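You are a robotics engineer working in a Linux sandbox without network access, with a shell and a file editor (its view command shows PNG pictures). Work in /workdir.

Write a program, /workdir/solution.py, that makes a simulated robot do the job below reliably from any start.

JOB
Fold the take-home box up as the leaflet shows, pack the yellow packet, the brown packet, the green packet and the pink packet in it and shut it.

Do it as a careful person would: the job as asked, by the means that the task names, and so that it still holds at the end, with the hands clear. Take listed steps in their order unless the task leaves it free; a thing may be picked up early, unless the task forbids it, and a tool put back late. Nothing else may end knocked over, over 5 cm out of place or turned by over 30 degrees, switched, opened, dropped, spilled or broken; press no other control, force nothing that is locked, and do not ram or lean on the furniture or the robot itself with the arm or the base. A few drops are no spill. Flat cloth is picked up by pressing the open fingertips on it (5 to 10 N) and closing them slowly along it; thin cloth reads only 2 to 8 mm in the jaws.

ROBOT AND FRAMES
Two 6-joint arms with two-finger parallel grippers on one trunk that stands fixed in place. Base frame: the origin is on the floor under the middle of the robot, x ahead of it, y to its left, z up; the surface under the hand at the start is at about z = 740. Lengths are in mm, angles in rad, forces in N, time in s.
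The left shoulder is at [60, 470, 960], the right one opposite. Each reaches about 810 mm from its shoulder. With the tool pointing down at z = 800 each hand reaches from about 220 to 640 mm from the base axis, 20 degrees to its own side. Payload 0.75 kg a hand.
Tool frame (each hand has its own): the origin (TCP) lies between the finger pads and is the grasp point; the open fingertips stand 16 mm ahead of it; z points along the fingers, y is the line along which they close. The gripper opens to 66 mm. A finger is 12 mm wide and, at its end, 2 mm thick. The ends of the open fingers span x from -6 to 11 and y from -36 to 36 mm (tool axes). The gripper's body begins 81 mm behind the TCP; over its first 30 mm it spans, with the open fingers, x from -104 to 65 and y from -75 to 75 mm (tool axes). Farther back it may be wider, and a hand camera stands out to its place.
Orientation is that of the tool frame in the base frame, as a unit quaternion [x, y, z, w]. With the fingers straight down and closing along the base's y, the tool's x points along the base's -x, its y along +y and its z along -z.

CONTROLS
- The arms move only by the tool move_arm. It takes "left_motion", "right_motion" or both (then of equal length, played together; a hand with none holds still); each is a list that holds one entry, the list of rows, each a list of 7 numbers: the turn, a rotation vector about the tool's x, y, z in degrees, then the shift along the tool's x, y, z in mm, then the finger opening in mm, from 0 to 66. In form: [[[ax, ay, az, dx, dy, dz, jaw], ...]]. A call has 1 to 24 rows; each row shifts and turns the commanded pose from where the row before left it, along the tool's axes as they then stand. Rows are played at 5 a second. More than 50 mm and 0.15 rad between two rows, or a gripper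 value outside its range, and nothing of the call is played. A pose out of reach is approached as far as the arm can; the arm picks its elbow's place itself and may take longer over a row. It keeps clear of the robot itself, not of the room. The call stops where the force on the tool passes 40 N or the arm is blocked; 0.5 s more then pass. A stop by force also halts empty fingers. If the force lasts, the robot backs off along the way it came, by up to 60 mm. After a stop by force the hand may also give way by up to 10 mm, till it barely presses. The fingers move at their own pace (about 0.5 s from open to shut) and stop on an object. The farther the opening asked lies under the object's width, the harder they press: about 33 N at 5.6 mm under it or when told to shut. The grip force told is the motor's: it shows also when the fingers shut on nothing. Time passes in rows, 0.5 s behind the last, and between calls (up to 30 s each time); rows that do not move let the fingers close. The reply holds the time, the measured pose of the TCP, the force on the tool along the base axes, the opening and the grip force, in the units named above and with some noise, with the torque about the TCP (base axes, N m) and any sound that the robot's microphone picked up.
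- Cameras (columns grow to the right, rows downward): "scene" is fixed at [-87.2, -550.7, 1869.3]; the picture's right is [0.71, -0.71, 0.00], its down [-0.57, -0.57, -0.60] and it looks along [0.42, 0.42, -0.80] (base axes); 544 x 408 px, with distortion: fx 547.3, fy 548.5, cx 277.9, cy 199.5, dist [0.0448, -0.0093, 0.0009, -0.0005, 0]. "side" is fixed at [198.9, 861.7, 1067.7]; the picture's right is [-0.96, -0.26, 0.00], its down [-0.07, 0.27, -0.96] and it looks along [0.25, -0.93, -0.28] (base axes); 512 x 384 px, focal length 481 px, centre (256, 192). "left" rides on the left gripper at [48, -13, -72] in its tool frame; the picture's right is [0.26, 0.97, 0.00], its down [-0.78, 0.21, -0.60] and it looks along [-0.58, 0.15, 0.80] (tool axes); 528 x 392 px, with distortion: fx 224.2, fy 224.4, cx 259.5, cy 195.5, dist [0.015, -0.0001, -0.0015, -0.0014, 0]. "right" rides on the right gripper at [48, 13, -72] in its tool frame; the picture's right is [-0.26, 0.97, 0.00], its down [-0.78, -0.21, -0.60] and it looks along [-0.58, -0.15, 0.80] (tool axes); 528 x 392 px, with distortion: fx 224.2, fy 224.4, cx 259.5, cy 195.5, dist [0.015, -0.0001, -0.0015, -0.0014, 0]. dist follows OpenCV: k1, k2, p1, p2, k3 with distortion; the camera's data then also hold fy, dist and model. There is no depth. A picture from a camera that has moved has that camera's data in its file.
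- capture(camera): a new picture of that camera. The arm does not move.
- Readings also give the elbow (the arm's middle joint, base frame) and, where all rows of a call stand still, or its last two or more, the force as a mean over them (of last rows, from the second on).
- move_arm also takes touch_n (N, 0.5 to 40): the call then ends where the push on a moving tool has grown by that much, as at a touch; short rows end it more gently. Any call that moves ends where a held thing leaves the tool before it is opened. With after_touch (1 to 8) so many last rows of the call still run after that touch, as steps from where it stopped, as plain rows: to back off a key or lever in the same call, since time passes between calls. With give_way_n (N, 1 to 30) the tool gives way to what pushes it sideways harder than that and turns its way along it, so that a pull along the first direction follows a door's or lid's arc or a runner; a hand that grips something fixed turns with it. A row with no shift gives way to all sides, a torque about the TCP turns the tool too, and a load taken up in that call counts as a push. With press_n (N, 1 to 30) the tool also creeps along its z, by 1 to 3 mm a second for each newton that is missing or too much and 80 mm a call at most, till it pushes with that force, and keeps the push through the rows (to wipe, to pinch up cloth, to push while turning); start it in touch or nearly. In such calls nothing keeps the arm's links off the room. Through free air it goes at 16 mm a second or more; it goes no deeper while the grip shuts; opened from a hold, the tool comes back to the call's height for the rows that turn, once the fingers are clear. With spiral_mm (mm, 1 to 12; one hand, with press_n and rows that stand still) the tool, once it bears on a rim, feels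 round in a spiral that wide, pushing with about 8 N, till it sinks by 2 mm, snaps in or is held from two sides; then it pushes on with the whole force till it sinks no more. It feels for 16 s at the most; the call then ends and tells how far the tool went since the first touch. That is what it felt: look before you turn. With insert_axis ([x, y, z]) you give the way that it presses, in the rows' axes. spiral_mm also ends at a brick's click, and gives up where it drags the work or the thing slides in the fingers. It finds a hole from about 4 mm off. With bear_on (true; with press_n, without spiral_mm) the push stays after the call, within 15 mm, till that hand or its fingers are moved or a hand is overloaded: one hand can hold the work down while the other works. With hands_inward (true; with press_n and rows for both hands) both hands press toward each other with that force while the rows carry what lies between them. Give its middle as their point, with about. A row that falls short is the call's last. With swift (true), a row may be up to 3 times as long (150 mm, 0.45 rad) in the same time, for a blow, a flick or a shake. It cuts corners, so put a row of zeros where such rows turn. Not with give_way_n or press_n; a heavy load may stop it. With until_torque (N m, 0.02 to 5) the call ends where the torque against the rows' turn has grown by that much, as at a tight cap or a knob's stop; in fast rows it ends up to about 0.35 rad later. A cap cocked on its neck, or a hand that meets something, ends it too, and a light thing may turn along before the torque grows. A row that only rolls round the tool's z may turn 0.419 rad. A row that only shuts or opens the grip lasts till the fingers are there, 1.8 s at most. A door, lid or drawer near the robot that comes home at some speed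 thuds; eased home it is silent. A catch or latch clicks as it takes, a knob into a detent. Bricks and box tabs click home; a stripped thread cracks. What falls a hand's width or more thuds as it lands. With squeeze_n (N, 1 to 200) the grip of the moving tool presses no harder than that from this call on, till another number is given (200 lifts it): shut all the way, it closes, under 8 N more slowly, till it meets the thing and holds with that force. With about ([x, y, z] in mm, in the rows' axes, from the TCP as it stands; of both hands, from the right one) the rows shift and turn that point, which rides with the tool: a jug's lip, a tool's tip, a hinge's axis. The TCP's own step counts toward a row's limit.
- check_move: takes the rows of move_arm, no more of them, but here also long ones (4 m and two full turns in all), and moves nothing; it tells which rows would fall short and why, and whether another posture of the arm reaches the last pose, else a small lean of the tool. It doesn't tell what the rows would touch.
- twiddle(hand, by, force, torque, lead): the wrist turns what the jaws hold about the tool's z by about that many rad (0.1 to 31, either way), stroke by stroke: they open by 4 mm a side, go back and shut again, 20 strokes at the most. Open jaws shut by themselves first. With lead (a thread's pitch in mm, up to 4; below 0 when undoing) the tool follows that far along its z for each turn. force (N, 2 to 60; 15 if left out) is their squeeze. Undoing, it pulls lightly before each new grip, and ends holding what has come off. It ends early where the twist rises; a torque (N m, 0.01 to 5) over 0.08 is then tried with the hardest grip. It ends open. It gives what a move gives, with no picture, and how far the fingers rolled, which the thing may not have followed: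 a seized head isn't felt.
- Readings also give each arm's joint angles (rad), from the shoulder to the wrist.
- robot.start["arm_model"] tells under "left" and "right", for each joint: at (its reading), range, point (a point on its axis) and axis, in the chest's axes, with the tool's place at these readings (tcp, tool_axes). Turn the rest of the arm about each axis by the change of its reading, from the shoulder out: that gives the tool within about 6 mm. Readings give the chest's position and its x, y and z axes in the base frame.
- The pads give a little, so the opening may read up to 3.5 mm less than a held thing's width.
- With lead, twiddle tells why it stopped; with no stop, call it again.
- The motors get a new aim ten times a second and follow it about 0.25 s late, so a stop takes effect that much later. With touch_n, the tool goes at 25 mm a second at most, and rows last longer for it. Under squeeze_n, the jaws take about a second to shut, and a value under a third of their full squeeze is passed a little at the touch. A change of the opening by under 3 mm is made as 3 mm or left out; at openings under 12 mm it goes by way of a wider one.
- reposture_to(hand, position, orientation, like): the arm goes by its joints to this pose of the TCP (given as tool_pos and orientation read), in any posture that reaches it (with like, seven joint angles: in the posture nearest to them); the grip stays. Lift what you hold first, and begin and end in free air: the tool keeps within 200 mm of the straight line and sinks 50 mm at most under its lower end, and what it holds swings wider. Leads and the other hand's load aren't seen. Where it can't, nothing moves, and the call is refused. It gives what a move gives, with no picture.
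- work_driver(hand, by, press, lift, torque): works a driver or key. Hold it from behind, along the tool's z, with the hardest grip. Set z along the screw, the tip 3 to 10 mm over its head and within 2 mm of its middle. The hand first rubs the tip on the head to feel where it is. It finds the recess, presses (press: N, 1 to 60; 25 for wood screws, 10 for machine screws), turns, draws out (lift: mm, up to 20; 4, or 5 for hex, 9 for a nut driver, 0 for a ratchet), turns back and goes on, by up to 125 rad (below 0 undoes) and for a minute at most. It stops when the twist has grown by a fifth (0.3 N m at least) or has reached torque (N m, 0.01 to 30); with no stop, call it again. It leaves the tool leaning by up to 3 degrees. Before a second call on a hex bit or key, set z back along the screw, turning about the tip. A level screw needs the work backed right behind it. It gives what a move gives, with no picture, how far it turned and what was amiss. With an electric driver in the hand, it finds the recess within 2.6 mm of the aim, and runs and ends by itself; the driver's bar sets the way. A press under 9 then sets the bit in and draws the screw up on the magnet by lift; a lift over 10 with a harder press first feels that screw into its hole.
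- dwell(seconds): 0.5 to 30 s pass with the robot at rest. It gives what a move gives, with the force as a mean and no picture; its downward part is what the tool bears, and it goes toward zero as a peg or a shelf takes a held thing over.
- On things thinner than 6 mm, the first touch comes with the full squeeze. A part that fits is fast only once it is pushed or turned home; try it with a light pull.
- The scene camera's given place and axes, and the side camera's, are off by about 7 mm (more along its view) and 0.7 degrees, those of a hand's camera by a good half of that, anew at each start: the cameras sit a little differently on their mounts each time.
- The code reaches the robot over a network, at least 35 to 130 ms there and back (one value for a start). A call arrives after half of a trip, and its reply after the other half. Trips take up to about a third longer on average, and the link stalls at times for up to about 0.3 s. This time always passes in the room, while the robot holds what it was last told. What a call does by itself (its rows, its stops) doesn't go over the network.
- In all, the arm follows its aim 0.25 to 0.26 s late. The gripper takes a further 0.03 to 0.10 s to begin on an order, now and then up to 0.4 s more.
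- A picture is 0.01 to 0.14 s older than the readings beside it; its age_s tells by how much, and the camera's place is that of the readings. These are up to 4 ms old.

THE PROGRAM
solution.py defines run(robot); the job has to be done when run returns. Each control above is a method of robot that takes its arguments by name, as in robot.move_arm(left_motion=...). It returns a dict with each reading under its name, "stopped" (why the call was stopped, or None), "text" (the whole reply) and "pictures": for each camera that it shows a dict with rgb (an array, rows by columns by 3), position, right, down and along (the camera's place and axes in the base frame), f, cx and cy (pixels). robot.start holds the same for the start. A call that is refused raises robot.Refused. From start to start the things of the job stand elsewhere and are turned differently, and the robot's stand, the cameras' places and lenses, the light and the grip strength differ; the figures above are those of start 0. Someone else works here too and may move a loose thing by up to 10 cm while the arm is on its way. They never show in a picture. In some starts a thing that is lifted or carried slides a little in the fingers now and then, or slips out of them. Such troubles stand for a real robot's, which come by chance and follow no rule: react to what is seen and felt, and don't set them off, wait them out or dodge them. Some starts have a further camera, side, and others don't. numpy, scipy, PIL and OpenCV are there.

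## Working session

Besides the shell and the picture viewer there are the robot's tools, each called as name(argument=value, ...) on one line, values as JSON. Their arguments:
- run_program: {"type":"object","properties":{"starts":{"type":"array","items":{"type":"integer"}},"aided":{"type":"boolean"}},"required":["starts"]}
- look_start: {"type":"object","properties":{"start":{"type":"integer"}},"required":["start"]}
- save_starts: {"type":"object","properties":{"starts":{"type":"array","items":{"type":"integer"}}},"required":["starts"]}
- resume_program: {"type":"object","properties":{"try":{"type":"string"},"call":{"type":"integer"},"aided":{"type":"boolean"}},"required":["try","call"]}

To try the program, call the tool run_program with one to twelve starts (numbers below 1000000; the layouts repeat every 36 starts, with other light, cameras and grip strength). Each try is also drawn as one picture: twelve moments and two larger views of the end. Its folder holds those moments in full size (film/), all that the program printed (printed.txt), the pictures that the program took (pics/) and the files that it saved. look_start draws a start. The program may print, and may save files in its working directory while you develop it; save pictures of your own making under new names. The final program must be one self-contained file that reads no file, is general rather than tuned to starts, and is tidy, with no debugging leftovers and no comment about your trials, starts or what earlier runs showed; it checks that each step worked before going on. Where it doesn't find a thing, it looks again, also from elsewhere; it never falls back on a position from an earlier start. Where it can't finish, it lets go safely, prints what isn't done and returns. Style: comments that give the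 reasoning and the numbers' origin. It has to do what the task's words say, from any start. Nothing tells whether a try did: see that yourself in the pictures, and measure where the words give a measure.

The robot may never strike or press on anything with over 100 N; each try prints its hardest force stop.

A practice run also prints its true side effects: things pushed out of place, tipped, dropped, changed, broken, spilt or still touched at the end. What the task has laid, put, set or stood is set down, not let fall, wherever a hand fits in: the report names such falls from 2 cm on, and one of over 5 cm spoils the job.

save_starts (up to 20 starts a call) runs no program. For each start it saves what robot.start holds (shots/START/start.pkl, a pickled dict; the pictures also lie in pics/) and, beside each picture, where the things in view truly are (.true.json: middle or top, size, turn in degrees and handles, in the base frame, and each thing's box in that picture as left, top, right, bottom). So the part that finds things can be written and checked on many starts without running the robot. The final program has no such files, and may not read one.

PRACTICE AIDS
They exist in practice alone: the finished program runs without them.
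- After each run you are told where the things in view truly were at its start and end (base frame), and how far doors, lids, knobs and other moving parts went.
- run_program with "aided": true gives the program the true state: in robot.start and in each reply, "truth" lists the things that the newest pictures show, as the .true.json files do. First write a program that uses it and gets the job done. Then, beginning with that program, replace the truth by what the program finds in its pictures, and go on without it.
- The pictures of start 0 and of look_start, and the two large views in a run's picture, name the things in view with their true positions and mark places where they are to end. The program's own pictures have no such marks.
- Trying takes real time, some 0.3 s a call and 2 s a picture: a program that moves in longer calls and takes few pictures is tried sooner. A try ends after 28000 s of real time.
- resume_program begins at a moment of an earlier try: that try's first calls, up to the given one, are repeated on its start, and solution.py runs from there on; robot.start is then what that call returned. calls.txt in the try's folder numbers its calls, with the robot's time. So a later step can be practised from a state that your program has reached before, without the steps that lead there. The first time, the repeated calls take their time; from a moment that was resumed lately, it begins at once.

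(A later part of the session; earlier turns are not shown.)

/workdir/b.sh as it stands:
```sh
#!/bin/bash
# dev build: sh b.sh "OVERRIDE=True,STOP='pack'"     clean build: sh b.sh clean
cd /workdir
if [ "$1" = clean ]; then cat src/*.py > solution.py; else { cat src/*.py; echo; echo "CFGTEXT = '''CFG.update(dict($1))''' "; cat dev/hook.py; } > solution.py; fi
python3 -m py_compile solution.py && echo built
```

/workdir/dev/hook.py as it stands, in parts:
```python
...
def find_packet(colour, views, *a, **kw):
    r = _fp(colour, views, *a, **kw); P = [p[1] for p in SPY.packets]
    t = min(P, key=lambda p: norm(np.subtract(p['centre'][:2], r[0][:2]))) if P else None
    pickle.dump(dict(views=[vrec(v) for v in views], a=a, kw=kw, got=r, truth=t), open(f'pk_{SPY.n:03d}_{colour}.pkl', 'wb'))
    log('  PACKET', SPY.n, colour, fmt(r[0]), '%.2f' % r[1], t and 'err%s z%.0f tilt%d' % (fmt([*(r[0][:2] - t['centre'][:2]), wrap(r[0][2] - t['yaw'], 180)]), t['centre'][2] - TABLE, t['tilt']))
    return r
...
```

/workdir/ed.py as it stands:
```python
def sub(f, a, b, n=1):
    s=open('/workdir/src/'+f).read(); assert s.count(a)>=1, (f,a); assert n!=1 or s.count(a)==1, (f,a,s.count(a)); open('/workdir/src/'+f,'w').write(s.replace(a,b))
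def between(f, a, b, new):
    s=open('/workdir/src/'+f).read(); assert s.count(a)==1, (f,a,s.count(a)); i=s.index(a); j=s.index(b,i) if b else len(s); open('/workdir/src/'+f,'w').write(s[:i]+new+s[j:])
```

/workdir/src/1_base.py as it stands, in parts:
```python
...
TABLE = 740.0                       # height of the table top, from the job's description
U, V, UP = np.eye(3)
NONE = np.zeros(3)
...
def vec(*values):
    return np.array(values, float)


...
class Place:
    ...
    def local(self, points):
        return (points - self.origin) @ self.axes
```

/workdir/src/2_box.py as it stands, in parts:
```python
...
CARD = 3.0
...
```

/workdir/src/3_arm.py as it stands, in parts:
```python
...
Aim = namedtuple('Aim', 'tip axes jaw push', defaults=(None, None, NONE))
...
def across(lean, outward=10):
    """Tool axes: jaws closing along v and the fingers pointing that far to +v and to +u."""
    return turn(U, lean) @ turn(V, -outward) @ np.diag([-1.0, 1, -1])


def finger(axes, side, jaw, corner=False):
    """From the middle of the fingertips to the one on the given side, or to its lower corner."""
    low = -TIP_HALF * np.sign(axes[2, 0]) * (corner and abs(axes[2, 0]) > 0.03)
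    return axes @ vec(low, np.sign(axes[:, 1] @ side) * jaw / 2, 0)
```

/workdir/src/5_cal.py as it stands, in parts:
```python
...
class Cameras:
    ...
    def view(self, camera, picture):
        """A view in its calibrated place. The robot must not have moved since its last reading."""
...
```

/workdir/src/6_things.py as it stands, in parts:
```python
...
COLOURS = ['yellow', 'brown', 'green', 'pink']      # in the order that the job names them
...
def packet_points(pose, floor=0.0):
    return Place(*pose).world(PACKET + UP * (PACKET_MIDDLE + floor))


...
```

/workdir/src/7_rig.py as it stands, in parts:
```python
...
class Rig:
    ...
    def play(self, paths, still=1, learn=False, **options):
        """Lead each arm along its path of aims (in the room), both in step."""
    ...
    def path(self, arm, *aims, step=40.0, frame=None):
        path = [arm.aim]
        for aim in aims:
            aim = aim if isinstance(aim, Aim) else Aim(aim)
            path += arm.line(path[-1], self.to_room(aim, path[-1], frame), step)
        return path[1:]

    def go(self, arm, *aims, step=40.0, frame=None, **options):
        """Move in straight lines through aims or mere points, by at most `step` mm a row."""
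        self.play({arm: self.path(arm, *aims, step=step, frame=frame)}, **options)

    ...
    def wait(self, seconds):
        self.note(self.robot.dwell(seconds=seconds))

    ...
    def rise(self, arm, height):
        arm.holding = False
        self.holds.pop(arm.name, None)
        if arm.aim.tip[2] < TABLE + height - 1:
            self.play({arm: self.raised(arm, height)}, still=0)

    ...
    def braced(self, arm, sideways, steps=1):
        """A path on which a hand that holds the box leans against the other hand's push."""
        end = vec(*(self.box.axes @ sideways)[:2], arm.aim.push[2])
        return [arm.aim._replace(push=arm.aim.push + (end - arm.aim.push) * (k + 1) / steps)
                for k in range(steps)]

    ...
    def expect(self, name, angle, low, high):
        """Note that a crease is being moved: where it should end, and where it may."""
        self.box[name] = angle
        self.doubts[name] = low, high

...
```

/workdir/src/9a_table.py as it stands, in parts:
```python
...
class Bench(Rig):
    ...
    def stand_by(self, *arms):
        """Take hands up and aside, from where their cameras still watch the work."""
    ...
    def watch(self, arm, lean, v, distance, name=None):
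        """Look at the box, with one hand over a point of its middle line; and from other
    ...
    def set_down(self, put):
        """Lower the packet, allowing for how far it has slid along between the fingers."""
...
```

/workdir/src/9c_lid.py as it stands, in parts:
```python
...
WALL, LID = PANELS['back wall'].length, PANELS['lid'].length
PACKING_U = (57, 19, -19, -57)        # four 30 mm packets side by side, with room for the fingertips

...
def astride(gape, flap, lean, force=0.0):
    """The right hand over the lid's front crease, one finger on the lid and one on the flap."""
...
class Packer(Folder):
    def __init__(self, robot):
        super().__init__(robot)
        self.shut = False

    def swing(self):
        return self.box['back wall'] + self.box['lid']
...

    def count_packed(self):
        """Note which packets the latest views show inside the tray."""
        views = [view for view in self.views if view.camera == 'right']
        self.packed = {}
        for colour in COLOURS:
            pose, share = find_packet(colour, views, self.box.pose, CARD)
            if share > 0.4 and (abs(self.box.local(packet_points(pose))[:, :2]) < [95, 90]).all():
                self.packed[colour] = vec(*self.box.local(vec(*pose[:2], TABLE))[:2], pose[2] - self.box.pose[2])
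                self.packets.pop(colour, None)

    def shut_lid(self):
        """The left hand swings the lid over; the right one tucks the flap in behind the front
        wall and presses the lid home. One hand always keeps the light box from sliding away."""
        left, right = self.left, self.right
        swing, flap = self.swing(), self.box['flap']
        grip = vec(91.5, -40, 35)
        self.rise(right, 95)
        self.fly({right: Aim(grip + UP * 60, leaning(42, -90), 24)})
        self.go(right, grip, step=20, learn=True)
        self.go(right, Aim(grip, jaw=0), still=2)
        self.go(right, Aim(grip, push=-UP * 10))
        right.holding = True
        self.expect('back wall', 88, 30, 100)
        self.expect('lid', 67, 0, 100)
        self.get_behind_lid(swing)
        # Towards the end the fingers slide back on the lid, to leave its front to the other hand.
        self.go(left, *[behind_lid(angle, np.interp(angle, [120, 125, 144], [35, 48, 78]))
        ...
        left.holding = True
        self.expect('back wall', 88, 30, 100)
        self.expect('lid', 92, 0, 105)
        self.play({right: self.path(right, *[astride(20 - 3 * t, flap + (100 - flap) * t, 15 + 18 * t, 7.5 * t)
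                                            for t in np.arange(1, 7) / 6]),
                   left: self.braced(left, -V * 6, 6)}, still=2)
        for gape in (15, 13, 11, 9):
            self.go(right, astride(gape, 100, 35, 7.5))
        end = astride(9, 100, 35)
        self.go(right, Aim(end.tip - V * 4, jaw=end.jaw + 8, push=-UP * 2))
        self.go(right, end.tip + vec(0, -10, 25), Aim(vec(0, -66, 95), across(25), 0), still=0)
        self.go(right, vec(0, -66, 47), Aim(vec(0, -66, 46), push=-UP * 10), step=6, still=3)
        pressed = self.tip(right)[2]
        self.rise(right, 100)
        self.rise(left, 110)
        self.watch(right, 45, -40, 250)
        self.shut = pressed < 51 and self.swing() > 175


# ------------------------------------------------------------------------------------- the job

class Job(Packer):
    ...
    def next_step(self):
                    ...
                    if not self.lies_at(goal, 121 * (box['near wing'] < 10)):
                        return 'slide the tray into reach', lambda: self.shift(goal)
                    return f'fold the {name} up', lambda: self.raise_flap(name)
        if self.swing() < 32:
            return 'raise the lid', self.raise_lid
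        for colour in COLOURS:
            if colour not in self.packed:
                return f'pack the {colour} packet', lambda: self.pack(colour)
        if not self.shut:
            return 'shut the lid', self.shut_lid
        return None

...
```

```bash
cd /workdir && cat src/9a_table.py; cat dev/hook.py
```

```text
# --------------------------------------------------------------------------- getting ready

# Both wrists reach all four ears only with the base's middle about here. For the lid, the box
# is then pulled to the right, so that the right hand can hold the lid down.
TRAY_PLACE, LID_PLACE = vec(378, 0), vec(386, -74)
HUB = vec(490, -230)                # open table between the packets, the leaflet and the box


class Bench(Rig):
    """The rig with what it knows of the table, and the handling of the packets."""

    def __init__(self, robot):
        super().__init__(robot)
        self.table = self.leaflet = None
        self.packets = {}           # the poses of those that lie on the table
        self.packed = {}            # and of those in the box, in its frame
        self.carrying = self.grasp = None       # the colour in the right hand, and how it is held

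    def stand_by(self, *arms):
        """Take hands up and aside, from where their cameras still watch the work."""
        aims = {self.left: viewing(leaning(35, 100), 380, 190, 380),
                self.right: viewing(leaning(30, -95), 420, -190, 330)}
        for arm in arms:
            self.rise(arm, 110)
        away = {arm: aims[arm] for arm in arms if norm(ROOM.world(aims[arm].tip) - arm.aim.tip) > 15}
        if away:
            self.fly(away, ROOM)

    def watch(self, arm, lean, v, distance, name=None):
        """Look at the box, with one hand over a point of its middle line; and from other
        places too, as long as the named crease stays in doubt."""
        towards = 90 if arm is self.left else -90
        for less, farther, higher in ((0, 0, 0), (15, 25, 50), (0, -35, 25)):
            aim = viewing(leaning(lean - less, towards), 0, v + farther * np.sign(towards), distance + higher)
            self.rise(arm, min(aim.tip[2], 75))
            self.fly({arm: aim})
            self.look()
            if name not in self.doubts:
                return

    def find_blank(self):
        """Search the table for the flat blank, from one place after another."""
        for y in (200, 50, 350, -80):
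            self.fly({self.left: viewing(across(0, 0), 420, y, 400),
                      self.right: viewing(leaning(20, -90), 470, -300, 370)}, ROOM)
            views = self.capture('scene', 'left', 'right')
            for view in views[:2]:
                box = Box(430, y - 70, 0)
                search_place(box, view, 198, 48)
                self.cameras.places = [box.pose.copy()]
                if self.cameras.add(box, copy.copy(view), 2):
                    self.cameras.sightings.clear()
                    self.box = box
                    return views
        raise GiveUp("the flat box wasn't found")

    def calibrate(self, pairs, slack, views=()):
        """Sight the blank from pairs of aims (left, right), and solve for the calibration."""
        views = list(views)
        for left, right in pairs:
            aims = {arm: aim for arm, aim in ((self.left, left), (self.right, right)) if aim}
            self.fly(aims, ROOM)
            views += self.capture(*(arm.name for arm in aims))
        views += self.capture('scene')
        fitted = [view.camera for view in views if self.cameras.add(self.box, view, slack)]
        for arm in (self.left, self.right):
            if fitted.count(arm.name) < 2:
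                raise Trouble(f"the {arm.name} hand's camera didn't see the flat box well")
            if arm.name not in self.cameras.corners:
                self.cameras.find_fingertips([view for view in views if view.camera == arm.name])
        self.box.pose = self.cameras.solve()
        for view in views:
            self.cameras.locate(view)
        return views

    def survey(self):
        """Find the blank, calibrate on it, and find the table's edges, the leaflet and the packets."""
        views = self.find_blank()
        x, y = min(self.box.pose[0], 450), self.box.pose[1]
        views = self.calibrate(
            [(viewing(leaning(30, 100), x, y + 90, 310), viewing(across(0, 5), 430, min(y - 200, -150), 360)),
             (viewing(across(-15, 12), x, y + 140, 290), viewing(leaning(35, -100), x, y - 70, 310)),
             (viewing(leaning(10, 70), x, y + 200, 300), viewing(across(18, 12), x, y - 80, 290))], 11, views)
        self.table = find_table(views, self.box)
        self.leaflet = find_leaflet(views, self.box)
        self.spot_packets(views)

    def spot_packets(self, views):
        """Note the packets that are seen anew, or clearly seen to have been moved."""
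        for colour in COLOURS:
            if colour not in self.packed and colour != self.carrying:
                known = self.packets.get(colour)
                pose, share = find_packet(colour, views, known)
                if share > 0.4 if known is None else share > 0.6 and apart(pose, known) > 20:
                    self.packets[colour] = pose

    def look(self):
        super().look()
        self.spot_packets(self.views)

    def fitting(self, place, edge):
        """The place nearest to this one at which the near flap can be prised up: a fingertip that
        comes down just beyond the table's edge would catch on the table instead of the card."""
        xs = sorted(place[0] + np.arange(-8, 31, 2), key=lambda x: abs(x - place[0] - 0.1))
        return vec(next(x for x in xs if not -19 < self.table[0] - (x - edge) < 10), place[1], 0)

    def obstacles(self, colour=None):
        others = [packet_surface(pose) for c, pose in self.packets.items() if c != colour]
        return np.vstack([leaflet_points(self.leaflet, range(0, 300, 15), 30), box_rims(self.box), *others])

    def travel(self, goal):
        """Take the right hand to an aim in the room, by way of the hub if things stand between."""
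        arm, obstacles = self.right, self.obstacles(self.carrying)
        tall = obstacles[obstacles[:, 2] > min(arm.aim.tip[2], goal.tip[2]) - 18]

        def gap(aim):
            swept = np.linalg.norm((tall - aim.tip)[:, :2], axis=1).min() - 70 if self.carrying else 99
            return min(hand_gap(aim, obstacles), swept)

        def lead(path, **options):
            # A turning hand tilts the packet, whose low end has to keep its height all the same.
            dips = [max(aim.tip[2] - self.load(*aim[:2])[:, 2].min() - GRASP_HEIGHT - 1, 0) if self.carrying else 0 for aim in path]
            self.play({arm: [aim._replace(tip=aim.tip + UP * dip) for aim, dip in zip(path, dips)]}, **options)

        path = arm.swing(goal)
        if min(map(gap, path)) < min(15, gap(arm.aim) - 2, gap(goal) - 2):
            hub = vec(*HUB, max(arm.aim.tip[2], goal.tip[2]))
            lead(arm.line(arm.aim, arm.aim._replace(tip=hub), 40), still=0)
            lead(arm.swing(goal._replace(tip=hub)), still=0)
            path = arm.line(arm.aim, goal, 40)
        lead(path, learn=True)

    def load(self, tip, axes, slip=NONE):
        """The carried packet's corners, after it has slid along, up and pitched in the fingers."""
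        level = axes @ leaning(self.grasp.lean, 0).T
        return (PACKET @ turn(V, slip[2]).T + vec(slip[0] - self.grasp.offset, 0, slip[1] + PACKET_MIDDLE - GRASP_HEIGHT)) @ level.T + tip

    def seek_packet(self, colour):
        """Look for a packet all over the table."""
        self.packets.pop(colour, None)
        self.stand_by(self.left, self.right)
        for aim in (None, viewing(leaning(20, -90), 450, -300, 370), viewing(across(0, 15), 560, -150, 370),
                    viewing(leaning(30, -130), 540, -20, 340), viewing(across(0, 0), 330, -200, 370)):
            if aim:
                self.fly({self.right: aim}, ROOM)
            self.spot_packets(self.capture('right', 'left', 'scene'))
            if colour in self.packets:
                return
        raise GiveUp(f"the {colour} packet wasn't found")

    def pick(self, colour, choose):
        """Pick a packet up. choose(pose) plans that: it gives the grasp and the aims for taking
        and for putting, or None. Returns the aim for putting, if there was such a plan."""
        arm = self.right
        # The packet is looked at from nearer and nearer, since it may be moved meanwhile.
        backs = [70, 0]
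        for _ in range(7):
            plan = choose(self.packets[colour])
            if not plan:
                return None
            self.grasp, take, put = plan
            if not backs:
                break
            self.rise(arm, 63 if norm((take.tip - arm.aim.tip)[:2]) < 60 else 110)
            self.travel(take._replace(tip=take.tip + UP * 50 - take.axes[:, 2] * backs[0], jaw=OPEN))
            pose, share = find_packet(colour, self.capture('right'), self.packets[colour])
            off = apart(pose, self.packets[colour])
            if share < (0.2 if off < 15 else 0.4):
                self.seek_packet(colour)
                backs = [70, 0]
            else:
                self.packets[colour] = pose
                backs = backs[1:] if off < 15 else [70, 0]
        else:
            raise Trouble(f"the {colour} packet doesn't keep still")
        self.travel(take._replace(tip=take.tip + UP * 30))
        self.play({arm: arm.line(arm.aim, take, 12)})
        # 5 N hold the 16 g packet safely and stay under what dents or cracks food.
        self.play({arm: [take._replace(jaw=0.0)]}, still=5, squeeze_n=5)
        self.carrying = colour
        self.check_grip()
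        return put._replace(jaw=0.0)

    def bring(self, put):
        """Carry the packet to above an aim: over other packets and, once it stands, the tray."""
        height = 74 if self.box['front wall'] > 5 else 48
        self.rise(self.right, height)
        self.check_grip()
        self.travel(put._replace(tip=vec(*put.tip[:2], TABLE + height)))
        self.check_grip()

    def set_down(self, put):
        """Lower the packet, allowing for how far it has slid along between the fingers."""
        arm, colour = self.right, self.carrying
        view, = self.capture('right')
        slip, share = fit_outline(lambda x: self.load(*arm.pose(), x), NONE, vec(4, 3, 6),
                                  [Outline(view, packet_votes(view, colour))])
        self.slip = slip, share
        along = put.axes @ leaning(self.grasp.lean, 0)[0]
        lowest = put._replace(tip=put.tip + UP - along * slip[0] * (share[0] > 0.5))
        self.play({arm: arm.line(arm.aim, lowest._replace(tip=lowest.tip + UP * 30), 20)}, learn=True)
        self.play({arm: arm.line(arm.aim, lowest, 8)})
        self.check_grip()
        self.let_go()
        self.packets[colour] = vec(*(put.tip - along * self.grasp.offset)[:2], heading(along))

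    def check_grip(self):
        if self.right.width < 22:
            raise Trouble(f'the {self.carrying} packet is not in the hand')

    def let_go(self):
        """Open just enough to free the packet, as its neighbours may lie close, and lift the hand."""
        arm = self.right
        self.play({arm: [arm.aim._replace(jaw=min(arm.width + 7, OPEN))]}, still=3, squeeze_n=200)
        self.carrying = None
        self.rise(arm, 80)

    def park(self, colour, shapes, needed):
        """Move a packet to a place from which it can be packed, outside the given shapes; as long
        as needed(pose) says so, since someone else may move it first."""
        others = [pose for c, pose in self.packets.items() if c != colour]
        places = parking_places(shapes, others, self.table, self.leaflet, self.packets[colour],
                                self.right.pivot[0])

        def choose(pose):
            obstacles = self.obstacles(colour)
            takes = ways_to_take(self.right, pose, obstacles) if needed(pose) else []
            for place, (grasp, take) in itertools.product(places[:120:3], takes):
                put = way_to_put(self.right, grasp, take, place, obstacles)
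                if put:
                    return grasp, take, put
            return None

        self.stand_by(self.left)
        put = self.pick(colour, choose)
        if put:
            self.bring(put)
            self.set_down(put)
        elif needed(self.packets[colour]):
            raise Trouble(f'no way to move the {colour} packet aside')

    def drag(self, goal):
        """Slide the flat blank under two fingertips: they grip card (0.55) better than it grips
        the table (0.45). They press near its centre of weight, hard enough to turn it too."""
        arm, force = self.left, 15.0
        v = 75 if max(self.box['near back ear'], self.box['far back ear']) < 30 else 30     # clear of the ears
        self.stand_by(self.right)
        self.rise(arm, 110)
        self.fly({arm: Aim(vec(0, v, 120), across(0, 18), OPEN)})
        self.look()
        self.hold(arm, 0, v, across(0, 18), force, OPEN)
        arm.holding = False
        start, spot, path = self.box.pose, self.box.local(arm.aim.tip), [arm.aim]
        count = int(max(norm((goal - start)[:2]), 3 * abs(goal - start)[2]) / 7) + 2
        for t in np.arange(1, count + 1) / count:
            place = Place(*(start + (goal - start) * t))
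            pull = 0.45 * force * (place.world(spot) - path[-1].tip) / max(norm(place.world(spot) - path[-1].tip), 3)
            path.append(Aim(place.world(spot), place.axes @ across(0, 18), OPEN, pull - UP * force))
        self.box.pose = goal.copy()
        self.play({arm: path[1:]}, still=2)
        self.rise(arm, 140)
        self.look()

    def fine_calibration(self):
        """Sight the blank once more from close by, with the wrists turned as in the work."""
        x, y = self.box.pose[:2]
        self.cameras.places.append(self.box.pose.copy())
        self.rise(self.right, 110)
        self.calibrate([(viewing(across(-12, 15), x, y + 230, 210), viewing(leaning(35, -90), x, y - 20, 200)),
                        (viewing(leaning(5, 45), x, y + 170, 220), viewing(across(12, 10), x, y - 70, 200)),
                        (viewing(leaning(30, 90), x, y + 80, 200), viewing(leaning(5, -40), x, y - 140, 230))], 2)


# ================================================================== DEV HOOK (never shipped)
import pickle, glob, time, os, traceback
from scipy.spatial import cKDTree
np.set_printoptions(suppress=True, linewidth=220, precision=1)
exec(open('/workdir/dev/geo.py').read())
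CFG = dict(OVERRIDE=False, STOP=None, RUN=None, MOVES=True)
exec(CFGTEXT)
TRUE = {'left side':'near side','right side':'far side','left front ear':'near front ear','right front ear':'far front ear','left back ear':'near back ear','right back ear':'far back ear','front wall':'front wall','wall top':'wall top','inner wall':'inner wall','back wall':'back wall','lid':'lid','left lid wing':'near wing','right lid wing':'far wing','lid flap':'flap'}
def short(n): return ''.join(w[0] for w in n.split()) + ('g' if 'wing' in n else 'l' if n == 'flap' else '')
_LOG = open('log.txt', 'w')
def log(*a): print(*a, file=_LOG, flush=True)
def fmt(v, d=0): return '[' + ' '.join(f'{x:.{d}f}' for x in np.ravel(v)) + ']'
class Spy:
    def __init__(s, robot):
        s.r = robot; s.n = 0; s.start = robot.start; s.Refused = robot.Refused; s.t = robot.start.get('clock', 0)
        s.parts = {}; s.fresh = {}; s.packets = []; s.job = None; s.last = None; s.tbox = None
    def take(s, r):
        s.t = r.get('clock', s.t); s.last = r
        for x in r.get('truth') or []:
            n = x['name'].replace('take-home box', '').strip()
            if n in TRUE: s.parts[TRUE[n]] = x; s.fresh[TRUE[n]] = s.n
            if n == '': s.tbox = x
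            if n == 'packet':
                s.packets = [p for p in s.packets if p[0] >= s.n - 3 and norm(np.subtract(p[1]['centre'], x['centre'])) > 6] + [(s.n, x)]
        m = [l[:200] for l in r.get('text', '').split('\n') if any(w in l for w in ('sound', 'click', 'thud', 'heard', 'reach', 'stopped in')) and not l.startswith('clock')]
        if m or r.get('stopped'): log('     !!', s.n, r.get('stopped'), m[:2])
        return r
    def truebox(s, age=3):
        if not s.tbox: return None
        P = {k: v for k, v in s.parts.items() if s.fresh[k] >= s.n - age}
        ys = [heading(np.subtract(P['far ' + k]['pivot'], P['near ' + k]['pivot'])) for k in ('side', 'wing') if 'far ' + k in P and 'near ' + k in P]
        b = Box(*s.tbox['centre'][:2], np.mean(ys) if ys else s.tbox['yaw'])
        for k, v in s.parts.items(): b[k] = v['now']
        if 'lid' in P and 'back wall' not in P:
            x = b.local(np.array(P['lid']['pivot'])); b['back wall'] = heading([x[1] - 86.5, x[2] - 1.5]); P['back wall'] = 0
        b.fresh = list(P); b.tilt = s.tbox['tilt']
        return b
    def line(s, age=0):
        b = s.truebox(age)
        if b is None: return ''
        return 'T%s%s ' % (fmt(b.pose), '/%d' % b.tilt if b.tilt else '') + ' '.join(f'{short(k)}={b[k]:.0f}' for k in NAMES if k in b.fresh and abs(b[k]) >= 1)
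    def __getattr__(s, name):
        f = getattr(s.r, name)
        def call(**kw):
            s.n += 1
            r = s.take(f(**kw))
            if name == 'capture': r['pictures'][kw['camera']]['call'] = s.n
            return r
        return call
def held(job):
    P = [p[1] for p in SPY.packets if p[0] == SPY.n]
    if not getattr(job, 'carrying', None) or not P: return ''
    tip, axes = job.right.pose(); t = min(P, key=lambda p: norm(p['centre'] - tip))
    h = Place(0, 0, heading(axes[:, 1]) - 90).axes
    return 'P%s/%d/%d' % (fmt(h.T @ (t['centre'] - tip)), t['tilt'], wrap(t['yaw'] - heading(axes[:, 1]) - 90, 180))
_note = Rig.note
def note(self, reply):
    _note(self, reply)
    if CFG['MOVES'] and self.box is not None:
        import sys
        f = sys._getframe(1); names = []
        while f and len(names) < 1:
            if f.f_code.co_name not in ('play', 'go', 'fly', 'wait', 'rise', 'note', 'play_', '<lambda>'): names.append(f'{f.f_code.co_name}:{f.f_lineno}')
            f = f.f_back
        s = self.robot
        log(f'   {s.n:3d} {s.t:4.0f} {names[0]:20s}', *[f"{a.name[0].upper()}{fmt(self.tip(a))}d{fmt(self.box.axes.T @ (a.pose()[0] - a.aim.tip))}F{fmt(self.box.axes.T @ reply[a.name + '_force'])}w{a.width:.0f}" for a in (self.left, self.right) if self.tip(a)[2] < 200], s.line(), held(self))
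Rig.note = note
_play = Rig.play
def play_(self, paths, **kw):
    g = (99,)
    for i in range(max(len(p) for p in paths.values())):
        H = [handpts(a, *(paths[a][min(i, len(paths[a]) - 1)][:3] if a in paths else (*a.pose(), a.width))) for a in (self.left, self.right)] if i % 2 == 0 else None
        if H and np.linalg.norm(H[0]['rail'][0] - H[1]['rail'][0]) < 300: g = min(g, gap(*H) + (i,))
    if g[0] < 10: log('     GAP', self.robot.n + 1, g)
    for a, p in paths.items():
        miss = a.solve(p[-1], a.posture(p[-1])[0])[1]
        if miss > 2: log('     MISS', self.robot.n + 1, a.name, round(miss), fmt(p[-1].tip))
    return _play(self, paths, **kw)
Rig.play = play_
_cview = Cameras.view
def cview(self, camera, picture):
    v = _cview(self, camera, picture); v.call = picture.get('call', 0); return v
Cameras.view = cview
def vrec(v): return dict(camera=v.camera, call=v.call, position=v.position, axes=v.axes, white=v.white, told=v.told)
_look = Rig.look
def look_(self, *a, **kw):
    s = self.robot; prior, doubts = copy.deepcopy(self.box), dict(self.doubts); t0 = time.process_time(); err = None
    try: out = _look(self, *a, **kw)
    except Trouble as e: err = e
    b = s.truebox()
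    msg = ' '.join(f'{short(k)}={self.box[k]:.0f}' + (('' if abs(self.box[k] - b[k]) < 2.5 else f'({b[k]:.0f})' + ('*' if abs(self.box[k] - b[k]) > 7 else '')) if b and k in b.fresh else '?' * bool(b)) for k in NAMES if abs(self.box[k]) >= 1 or b and abs(b[k]) >= 2)
    log(f'  LOOK {s.n} q={getattr(self, "quality", 0):.2f} cpu{time.process_time() - t0:.1f}', fmt(self.box.pose, 1), 'err' + fmt(self.box.pose - b.pose, 1) if b else '', msg, err or '')
    pickle.dump(dict(prior=(prior.pose, prior.angles), doubts=doubts, views=[vrec(v) for v in self.views], got=(self.box.pose, self.box.angles), truth=b and (b.pose, b.angles, b.fresh),
                     hands=[(a.pose(), a.width) for a in (self.left, self.right)], packed=dict(getattr(self, 'packed', {})), packets=dict(getattr(self, 'packets', {}))), open(f'look_{s.n:03d}.pkl', 'wb'))
    if CFG['OVERRIDE'] and b:
        if err or norm((self.box.pose - b.pose)[:2]) > 12: self.box.pose = b.pose
        for k in b.fresh: self.box[k] = b[k] if abs(b[k]) > 1 else 0
        self.doubts = {}
    elif err: raise err
    else: return out
Rig.look = look_
def plain(x):
    if isinstance(x, (Arm, Cameras, Box, View)): return {'__c': type(x).__name__, **{k: plain(v) for k, v in x.__dict__.items() if k not in ('tone', 'clear', 'arms')}}
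    if isinstance(x, tuple) and hasattr(x, '_fields'): return {'__t': type(x).__name__, 'v': [plain(v) for v in x]}
    if type(x) in (list, tuple): return type(x)(plain(v) for v in x)
    if type(x) is dict: return {k: plain(v) for k, v in x.items()}
    return x
def unplain(x):
    if type(x) is dict and '__c' in x:
        o = object.__new__(globals()[x['__c']]); o.__dict__.update({k: unplain(v) for k, v in x.items() if k != '__c'}); return o
    if type(x) is dict and '__t' in x: return globals()[x['__t']](*[unplain(v) for v in x['v']])
    if type(x) in (list, tuple): return type(x)(unplain(v) for v in x)
    if type(x) is dict: return {k: unplain(v) for k, v in x.items()}
    return x
def save(job):
    s = job.robot
    pickle.dump(dict(job=plain({k: v for k, v in job.__dict__.items() if k not in ('robot', 'views')}), spy={k: v for k, v in s.__dict__.items() if k not in ('r', 'start', 'Refused', 'job', 'last')}, start0=s.start0), open(f'job_{s.n:03d}.pkl', 'wb'))
_next = Job.next_step
def next_(self):
    step = _next(self); s = self.robot
    log(f'STEP call {s.n} t{s.t:.0f}', step and step[0], '|', s.line(3))
    s.steps.append(step and step[0])
    save(self)
    if step and CFG['STOP'] and any(w in step[0] for w in CFG['STOP'].split('|')) and len(s.steps) > s.first: raise SystemExit
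    if step and sum(x == step[0] for x in s.steps[s.first - 1:]) > CFG.get('MAX', 5): print('too many'); raise SystemExit
    return step
Job.next_step = next_
_survey = Bench.survey
def survey_(self):
    _survey(self); s = self.robot; b = s.truebox(9)
    log('  SURVEY', fmt(self.box.pose, 1), b and fmt(self.box.pose - b.pose, 1), 'table', fmt(self.table), 'leaflet', fmt(self.leaflet), {k: fmt(v) for k, v in self.packets.items()}, 'sightings', len(self.cameras.sightings))
Bench.survey = survey_
_fp = find_packet
def find_packet(colour, views, *a, **kw):
    r = _fp(colour, views, *a, **kw); P = [p[1] for p in SPY.packets]
    t = min(P, key=lambda p: norm(np.subtract(p['centre'][:2], r[0][:2]))) if P else None
    pickle.dump(dict(views=[vrec(v) for v in views], a=a, kw=kw, got=r, truth=t), open(f'pk_{SPY.n:03d}_{colour}.pkl', 'wb'))
    log('  PACKET', SPY.n, colour, fmt(r[0]), '%.2f' % r[1], t and 'err%s z%.0f tilt%d' % (fmt([*(r[0][:2] - t['centre'][:2]), wrap(r[0][2] - t['yaw'], 180)]), t['centre'][2] - TABLE, t['tilt']))
    return r
_sd = Bench.let_go
def sd(self):
    log('  SLIP', SPY.n, *[fmt(x, 2) for x in getattr(self, 'slip', ())], self.grasp); _sd(self)
Bench.let_go = sd
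_print = print
def print(*a, **kw):
    if 'file' not in kw: _print('>>', *a, file=_LOG, flush=True)
    _print(*a, **kw)
_Job, _run = Job, run
def run(robot):
    global SPY, Job
    SPY = s = Spy(robot); s.steps = []; s.first = 1
    if CFG['RUN']:
        files = sorted(glob.glob(f"/workdir/runs/{CFG['RUN']}/job_{CFG['CALL']:03d}.pkl"))
        d = pickle.load(open(files[0], 'rb')); s.__dict__.update(d['spy']); s.start = d['start0']; s.first = len(s.steps); s.steps.pop()
        job = _Job(s); job.__dict__.update(unplain(d['job'])); job.cameras.arms = {'left': job.left, 'right': job.right}
        job.tries.clear()
        Job = lambda robot: job
        if CFG.get('PRE'): globals()['job'] = job
    else: s.start0 = {k: v for k, v in robot.start.items() if k not in ('pictures', 'truth')}
    try:
        if CFG.get('PRE'): exec(open('/workdir/dev/' + CFG['PRE'] + '.py').read(), globals())
        _run(s)
    except SystemExit: print('STOPPED by hook')
    except Exception: print(traceback.format_exc())
    print(f'calls {s.n} t{s.t:.0f} steps {len(s.steps)} last: {s.steps[-1]} |', s.line(10**6))
```

```bash
cd /workdir && cat > /tmp/e.py <<'EOF'
from ed import sub, between
between('9c_lid.py', "    def count_packed(self):", "    def shut_lid(self):", '''    def in_tray(self):
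        """The packets that the right hand's latest view shows inside the tray, in the box's frame."""
        views, seen = [view for view in self.views if view.camera == 'right'], {}
        for colour in COLOURS:
            pose, share = find_packet(colour, views, self.box.pose, CARD)
            if share > 0.4 and (abs(self.box.local(packet_points(pose))[:, :2]) < [95, 90]).all():
                seen[colour] = vec(*self.box.local(vec(*pose[:2], TABLE))[:2], pose[2] - self.box.pose[2])
        return seen

    def count_packed(self):
        self.watch(self.right, 25, 0, 240)
        self.packed = self.in_tray()
        self.packets = {colour: pose for colour, pose in self.packets.items() if colour not in self.packed}

''')
sub('9c_lid.py', '''        self.set_down(put)
        self.watch(self.right, 25, 0, 240)
        self.count_packed()
''', '''        self.set_down(put)
        self.count_packed()
''')
between('9c_lid.py', "        end = astride(9, 100, 35)\n", "# ------------------------------------------------------------------------------------- the job", '''        # The flap would spring out again if the lid rose at all. So the hand rolls off the flap
        # about the finger that is on the lid, and that finger presses the lid home.
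        end = astride(9, 100, 35)
        v, z = (end.tip + finger(end.axes, V, end.jaw))[1:]

        def on_lid(height, lean, force):
            return Aim(vec(0, v, height) - finger(across(lean), V, end.jaw), across(lean), end.jaw, -UP * force)

        self.play({right: self.path(right, *[on_lid(z - (35 - lean) / 6, lean, 2) for lean in (30, 25, 19, 13, 7, 1)]),
                   left: self.braced(left, NONE, 3)}, still=0)
        self.go(right, on_lid(RIM, -10, 2), on_lid(RIM - 1, -10, 10), step=6)
        self.wait(3)        # for the creases to set
        self.rise(right, 100)

    def inspect_lid(self):
        """A shut lid's edges lie on the tray's, which show in any case. So it is the packets
        that tell whether it is open."""
        self.stand_by(self.left)
        self.expect('back wall', 88, 80, 95)
        self.expect('lid', 92, 65, 100)
        self.watch(self.right, 25, 0, 240)
        if self.in_tray():
            self.expect('back wall', 53, 30, 75)
            self.expect('lid', 50, 0, 70)
            self.expect('flap', 50, 15, 80)
            self.stand_by(self.right)
            self.watch(self.left, 35, 220, 340, 'lid')
        self.shut = self.swing() > 175


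''')
sub('9c_lid.py', '''        grip = vec(91.5, -40, 35)
        self.rise(right, 95)
''', '''        grip = vec(91.5, -40, 35)
        self.shut = None
        self.rise(right, 95)
''')
sub('9c_lid.py', '''        if not self.shut:
            return 'shut the lid', self.shut_lid
''', '''        if self.shut is None:
            return 'see whether the lid is shut', self.inspect_lid
        if not self.shut:
            return 'shut the lid', self.shut_lid
''')
sub('9c_lid.py', '''PACKING_U = ''', '''RIM = WALL + CARD                     # the height of the shut box
PACKING_U = ''')
sub('9c_lid.py', '''        self.shut = False

    def swing''', '''        self.shut = False           # None after an attempt, until it has been looked at

    def swing''')
EOF
python3 /tmp/e.py && grep -n "def distance" -A14 src/8_plan.py && sh b.sh "RUN='061_start7',CALL=532,MAX=2"
```

```text
(no output)
```

```bash
cd /workdir && cat src/8_plan.py
```

```text
# ---------------------------------------------------------------------------- planning grasps

GRASP_OPENING = 54.0
GRASP_HEIGHT = 9.0                  # under the packet's middle: from its shoulders it would pop out
# The hand behind the fingers, from the robot's description and its pictures: for the finger
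# rail, the camera and the bulky camera mount, the middle and half sizes in the tool's axes,
# counted from the fingertips.
HAND_BLOCKS = np.array([[(0, 0, -110), (24, 75, 14)], [(48, 0, -92), (17, 29, 18)],
                        [(-64, 0, -138), (44, 23, 23)]])
HAND_CORNERS = (HAND_BLOCKS[:, None, 0] + HAND_BLOCKS[:, None, 1] * np.array(
    [(x, y, z) for x in (-1, 1) for y in (-1, 1) for z in (-1, 1)])).reshape(-1, 3)


def hand_gap(aim, points):
    """About how far the hand stays from the nearest of the points (in the room)."""
    local = (points - aim.tip) @ aim.axes
    x, out, up = local[:, 0], abs(local[:, 1]) - aim.jaw / 2, -local[:, 2]
    fingers = np.max([-up, up - 97, -6 - 0.4 * up - x, x - 5 - 0.25 * up, -out, out - 1.5 - 0.42 * up], axis=0)
    blocks = (abs(local[:, None] - HAND_BLOCKS[:, 0]) - HAND_BLOCKS[:, 1]).max(-1)
    table = (HAND_CORNERS @ aim.axes.T + aim.tip)[:, 2].min() - TABLE
    return min(fingers.min(initial=table), blocks.min(initial=table))


def packet_surface(pose):
    return Place(*pose).world([(x, y, z) for x in range(-68, 69, 8) for y, z in
                               ((-15, 10), (-14, 20), (-7, 24), (7, 24), (14, 20), (15, 10))])


def box_rims(box):
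    turns, shifts = box.frames()
    points = np.einsum('mij,mj->mi', turns[MARK_PANEL], MARK_AT) + shifts[MARK_PANEL]
    return points[points[:, 2] > TABLE + 8]


# How a packet is taken: the hand's lean along it, the jaws' skew to it and their tilt about it
# (shutting turns the packet square), and how far from its middle, towards the hand.
Grasp = namedtuple('Grasp', 'lean skew tilt offset')
GRASPS = sorted((Grasp(*each) for each in itertools.product(
    (10, 20, 30, 38, 45), (0, -12, 12, -24, 24, -34, 34), (0, -14, 14), (0, 24))),
    key=lambda g: g.lean / 4 + abs(g.skew) + 2 * abs(g.tilt) + 1.5 * g.offset)


def grasp_aim(pose, end, grasp, jaw, floor=0.0):
    """The aim (in the room) at a packet, with the hand leaning to the one or the other end."""
    place = Place(*pose[:2], pose[2] + end)
    return Aim(place.world(vec(grasp.offset, 0, floor + GRASP_HEIGHT)),
               place.axes @ turn(U, grasp.tilt) @ leaning(grasp.lean, grasp.skew), jaw)


def descent_gap(aim, obstacles):
    near = obstacles[np.linalg.norm(obstacles - aim.tip, axis=1) < 280]
    return min(hand_gap(aim._replace(tip=aim.tip + UP * h), near) for h in (0, 15, 40, 80))


def roll(arm, aim):
    """About how far the wrist is turned from the middle of its range."""
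    return wrap(heading(aim.axes[:, 1]) - 90 - heading(aim.tip - arm.pivot[0]))


def can_reach(arm, aim):
    """Whether the arm gets to the aim with some play left in its joints."""
    wrist = aim.tip - 216 * aim.axes[:, 2]
    if norm((wrist - arm.pivot[0])[:2]) > 600:      # beyond this the shoulder is at its stop
        return False
    joints, miss = arm.posture(aim)
    return miss < 1 and joints[4] > 0.12 and abs(joints[5]) < 2.95


def ways_to_take(arm, pose, obstacles, plain=False):
    """For each lean the plainest grasp that leaves room for the fingers; roomy ones come first."""
    best = {}
    for grasp, end in itertools.product(GRASPS, (0, 180)):
        have = best.get(grasp.lean, (-1.0,))[0]
        if have >= 8 or plain and (grasp.offset or grasp.tilt or abs(grasp.skew) > 24 or grasp.lean > 38):
            continue
        aim = grasp_aim(pose, end, grasp, GRASP_OPENING + abs(grasp.skew) / 3)
        gap = min(descent_gap(aim, obstacles), 8)
        if (gap >= 8 or gap > have + 2) and can_reach(arm, aim):
            best[grasp.lean] = gap, grasp, aim
    return [way[1:] for way in sorted(best.values(), key=lambda way: (-(way[0] // 4), GRASPS.index(way[1])))]


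def way_to_put(arm, grasp, take, pose, obstacles, floor=0.0):
    """The aim at which a packet that was taken so is set down with the least turning, or None."""
    aims = [grasp_aim(pose, end, grasp._replace(skew=0, tilt=0), 37.0, floor) for end in (0, 180)]
    for aim in sorted(aims, key=lambda aim: abs(roll(arm, aim) - roll(arm, take))):
        # In the box a finger may brush a wall, which gives way.
        if descent_gap(aim, obstacles) > (-4 if floor else 1) and can_reach(arm, aim):
            return aim
    return None


class Plan:
    """The free room on the table, as a map of distances from what is in the way."""
    CELL = 4.0
    CORNER = vec(150, -520)

    def __init__(self, shapes):
        free = np.ones((200, 200), np.uint8)
        for shape in shapes:
            cells = (np.asarray(shape)[:, :2] - self.CORNER) / self.CELL
            cv2.fillConvexPoly(free, cv2.convexHull(np.int32(np.round(cells))), 0)
        self.distance = cv2.distanceTransform(free, cv2.DIST_L2, 5) * self.CELL

    def room(self, poses, half=58.0):
        """For packets at these poses, the gap between so much of their length and anything else."""
        poses = np.atleast_2d(poses)
        yaw = np.radians(poses[:, 2])
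        spine = poses[:, None, :2] + np.linspace(-half, half, 7)[:, None] * np.c_[np.cos(yaw), np.sin(yaw)][:, None]
        return sample(self.distance, (spine - self.CORNER) / self.CELL).min(1) - 17


def rectangle(place, u0, u1, v0, v1):
    return place.world([(u, v, 0) for u in (u0, u1) for v in (v0, v1)])


def work_space(start, goal):
    """What has to be free of packets: the blank's way to its goal, and room for the hands there."""
    way = [Box(*(start + (goal - start) * t)).outlines() for t in np.linspace(0, 1, 6)]
    swept = [np.vstack(pair) for a, b in zip(way, way[1:]) for pair in zip(a, b)]
    return swept + [rectangle(Place(*goal), *room)
                    for room in ((-158, 158, -135, 340), (-90, 110, -165, 0), (-25, 25, -200, 0))]


def parking_places(shapes, others, table, leaflet, source, shoulder):
    """Poses in which a packet lies on the table and out of the way, the handiest first."""
    near, end = table
    fixed = Plan(shapes + [rectangle(ROOM, 0, near + 2, -600, 600), rectangle(ROOM, 0, 1000, -600, end + 2),
                           rectangle(Place(*leaflet), -10, 400, -LEAFLET_HALF - 10, LEAFLET_HALF + 10)])
    packets = Plan([packet_points(pose) for pose in others])
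    their_fingers = Plan([rectangle(Place(*pose), -14, 14, -30, 30) for pose in others])
    poses = np.array(list(itertools.product(range(220, 700, 10), range(-430, 100, 8), range(0, 180, 15))), float)
    # Each gap should be roomy, and has to be above nothing.
    gaps = np.array([fixed.room(poses), packets.room(poses) - 3, packets.room(poses, 12) - 15,
                     their_fingers.room(poses)])
    # The hand reaches farther where it can lean back along the packet.
    out = poses[:, :2] - shoulder[:2]
    spare = 560 + 115 * np.cos(np.radians(heading(out.T) - poses[:, 2])) ** 2 - np.linalg.norm(out, axis=1)
    cost = (np.maximum(12 - gaps, 0).sum(0) + 0.1 * np.maximum(40 - spare, 0)
            + 0.01 * np.linalg.norm(poses[:, :2] - source[:2], axis=1))
    good = np.flatnonzero((gaps > 0).all(0) & (spare > 0))
    return poses[good[np.argsort(cost[good])]]
```

```bash
cd /workdir && python3 - <<'EOF'
from ed import sub
sub('8_plan.py', "self.distance = cv2.distanceTransform(free, cv2.DIST_L2, 5) * self.CELL", "self.distance = np.minimum(cv2.distanceTransform(free, cv2.DIST_L2, 5), 999) * self.CELL")
EOF
sh b.sh "RUN='061_start7',CALL=532,MAX=2"; cat b.sh
```

```text
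built
#!/bin/bash
# dev build: sh b.sh "OVERRIDE=True,STOP='pack'"     clean build: sh b.sh clean
cd /workdir
if [ "$1" = clean ]; then cat src/*.py > solution.py; else { cat src/*.py; echo; echo "CFGTEXT = '''CFG.update(dict($1))''' "; cat dev/hook.py; } > solution.py; fi
python3 -m py_compile solution.py && echo built
```

resume_program(try="061_start7", call=532, aided=true)

```text
start 7: the program ran to its end; ended at 919 s after 39 calls; force stops 0; side effects: none; picture: runs/062_start7/film.png
truly, at the start (base frame, mm): take-home box middle [417.0, 167.0, 742.0], turned -12.0 degrees; packet middle [335.0, -136.0, 752.0], turned -76.0 degrees; take-home box inside top [418.0, 169.0, 743.0], turned -12.0 degrees; packet middle [462.0, -149.0, 752.0], turned 65.0 degrees; packet middle [558.0, -37.0, 752.0], turned 87.0 degrees; packet middle [603.0, -203.0, 752.0], turned 3.0 degrees; take-home box left front ear middle [284.0, 83.0, 742.0], turned to -0.0 degrees (shut 90.0, open 0.0); take-home box left side middle [307.0, 191.0, 742.0], turned to -0.0 degrees (shut 90.0, open 0.0); take-home box front wall middle [395.0, 61.0, 742.0], turned to -0.0 degrees (shut 90.0, open 0.0); take-home box inner wall middle [385.0, 13.0, 742.0], turned to 0.0 degrees (shut 90.0, open 0.0); take-home box wall top middle [390.0, 37.0, 742.0], turned to 0.0 degrees (shut 90.0, open 0.0); take-home box left back ear middle [329.0, 296.0, 742.0], turned to 0.0 degrees (shut 90.0, open 0.0); take-home box right front ear middle [505.0, 36.0, 742.0], turned to -0.0 degrees (shut 90.0, open 0.0); take-home box back wall middle [440.0, 273.0, 742.0], turned to -0.1 degrees (shut 90.0, open 0.0); take-home box right side middle [528.0, 144.0, 742.0], turned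 to -0.0 degrees (shut 90.0, open 0.0); take-home box left lid wing middle [360.0, 398.0, 741.0], turned to 0.0 degrees (shut 90.0, open 0.0)
truly, at the end (base frame, mm): take-home box middle [386.0, -77.0, 741.0], turned 0.0 degrees; take-home box inside top [386.0, -75.0, 743.0], turned 0.0 degrees; packet middle [364.0, -74.0, 755.0], turned 91.0 degrees; packet middle [328.0, -75.0, 755.0], turned 91.0 degrees; take-home box wall top middle [386.0, -160.0, 785.0], turned to 81.0 degrees (shut 90.0, open 0.0); take-home box front wall middle [386.0, -164.0, 763.0], turned to 89.4 degrees (shut 90.0, open 0.0); take-home box inner wall middle [386.0, -157.0, 764.0], turned to 98.0 degrees (shut 90.0, open 0.0); take-home box lid flap middle [386.0, -152.0, 761.0], turned to 84.5 degrees (shut 90.0, open 0.0); take-home box lid middle [385.0, -70.0, 781.0], turned to 95.1 degrees (shut 90.0, open 0.0); take-home box right side middle [477.0, -76.0, 763.0], turned to 90.0 degrees (shut 90.0, open 0.0); take-home box left side middle [294.0, -78.0, 763.0], turned to 89.9 degrees (shut 90.0, open 0.0); take-home box left lid wing middle [299.0, -73.0, 765.0], turned to 90.2 degrees (shut 90.0, open 0.0); take-home box back wall middle [385.0, 11.0, 763.0], turned to 87.2 degrees (shut 90.0, open 0.0); take-home box left back ear middle [318.0, 6.0, 763.0], turned to 89.3 degrees (shut 90.0, open 0.0); leaflet middle [754.0, 279.0, 873.0], turned -89.0 degrees
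truly, parts that move: take-home box left front ear turns from 90 (shut) to 0 (open) degrees: -0 at the start, -0 to -0 on the way, -0 at the end; take-home box left side turns from 90 (shut) to 0 (open) degrees: -0 at the start, -0 to 89.9 on the way, 89.9 at the end; take-home box front wall turns from 90 (shut) to 0 (open) degrees: -0 at the start, -0 to 89.4 on the way, 89.4 at the end; take-home box inner wall turns from 90 (shut) to 0 (open) degrees: 0 at the start, 0 to 98 on the way, 98 at the end; take-home box wall top turns from 90 (shut) to 0 (open) degrees: 0 at the start, 0 to 81 on the way, 81 at the end; take-home box left back ear turns from 90 (shut) to 0 (open) degrees: 0 at the start, 0 to 90 on the way, 89.3 at the end; take-home box right front ear turns from 90 (shut) to 0 (open) degrees: -0 at the start, -0 to -0 on the way, -0 at the end; take-home box back wall turns from 90 (shut) to 0 (open) degrees: -0.1 at the start, -0.1 to 90.6 on the way, 87.2 at the end
The box is folded, packed and shut.
calls 571 t919 steps 35 last: None | T[386 -77 1] ns=90 nfe=90 nbe=89 fs=90 ffe=90 fbe=90 fw=89 wt=81 iw=98 bw=87 l=95 nwg=90 fwg=97 fl=84
```

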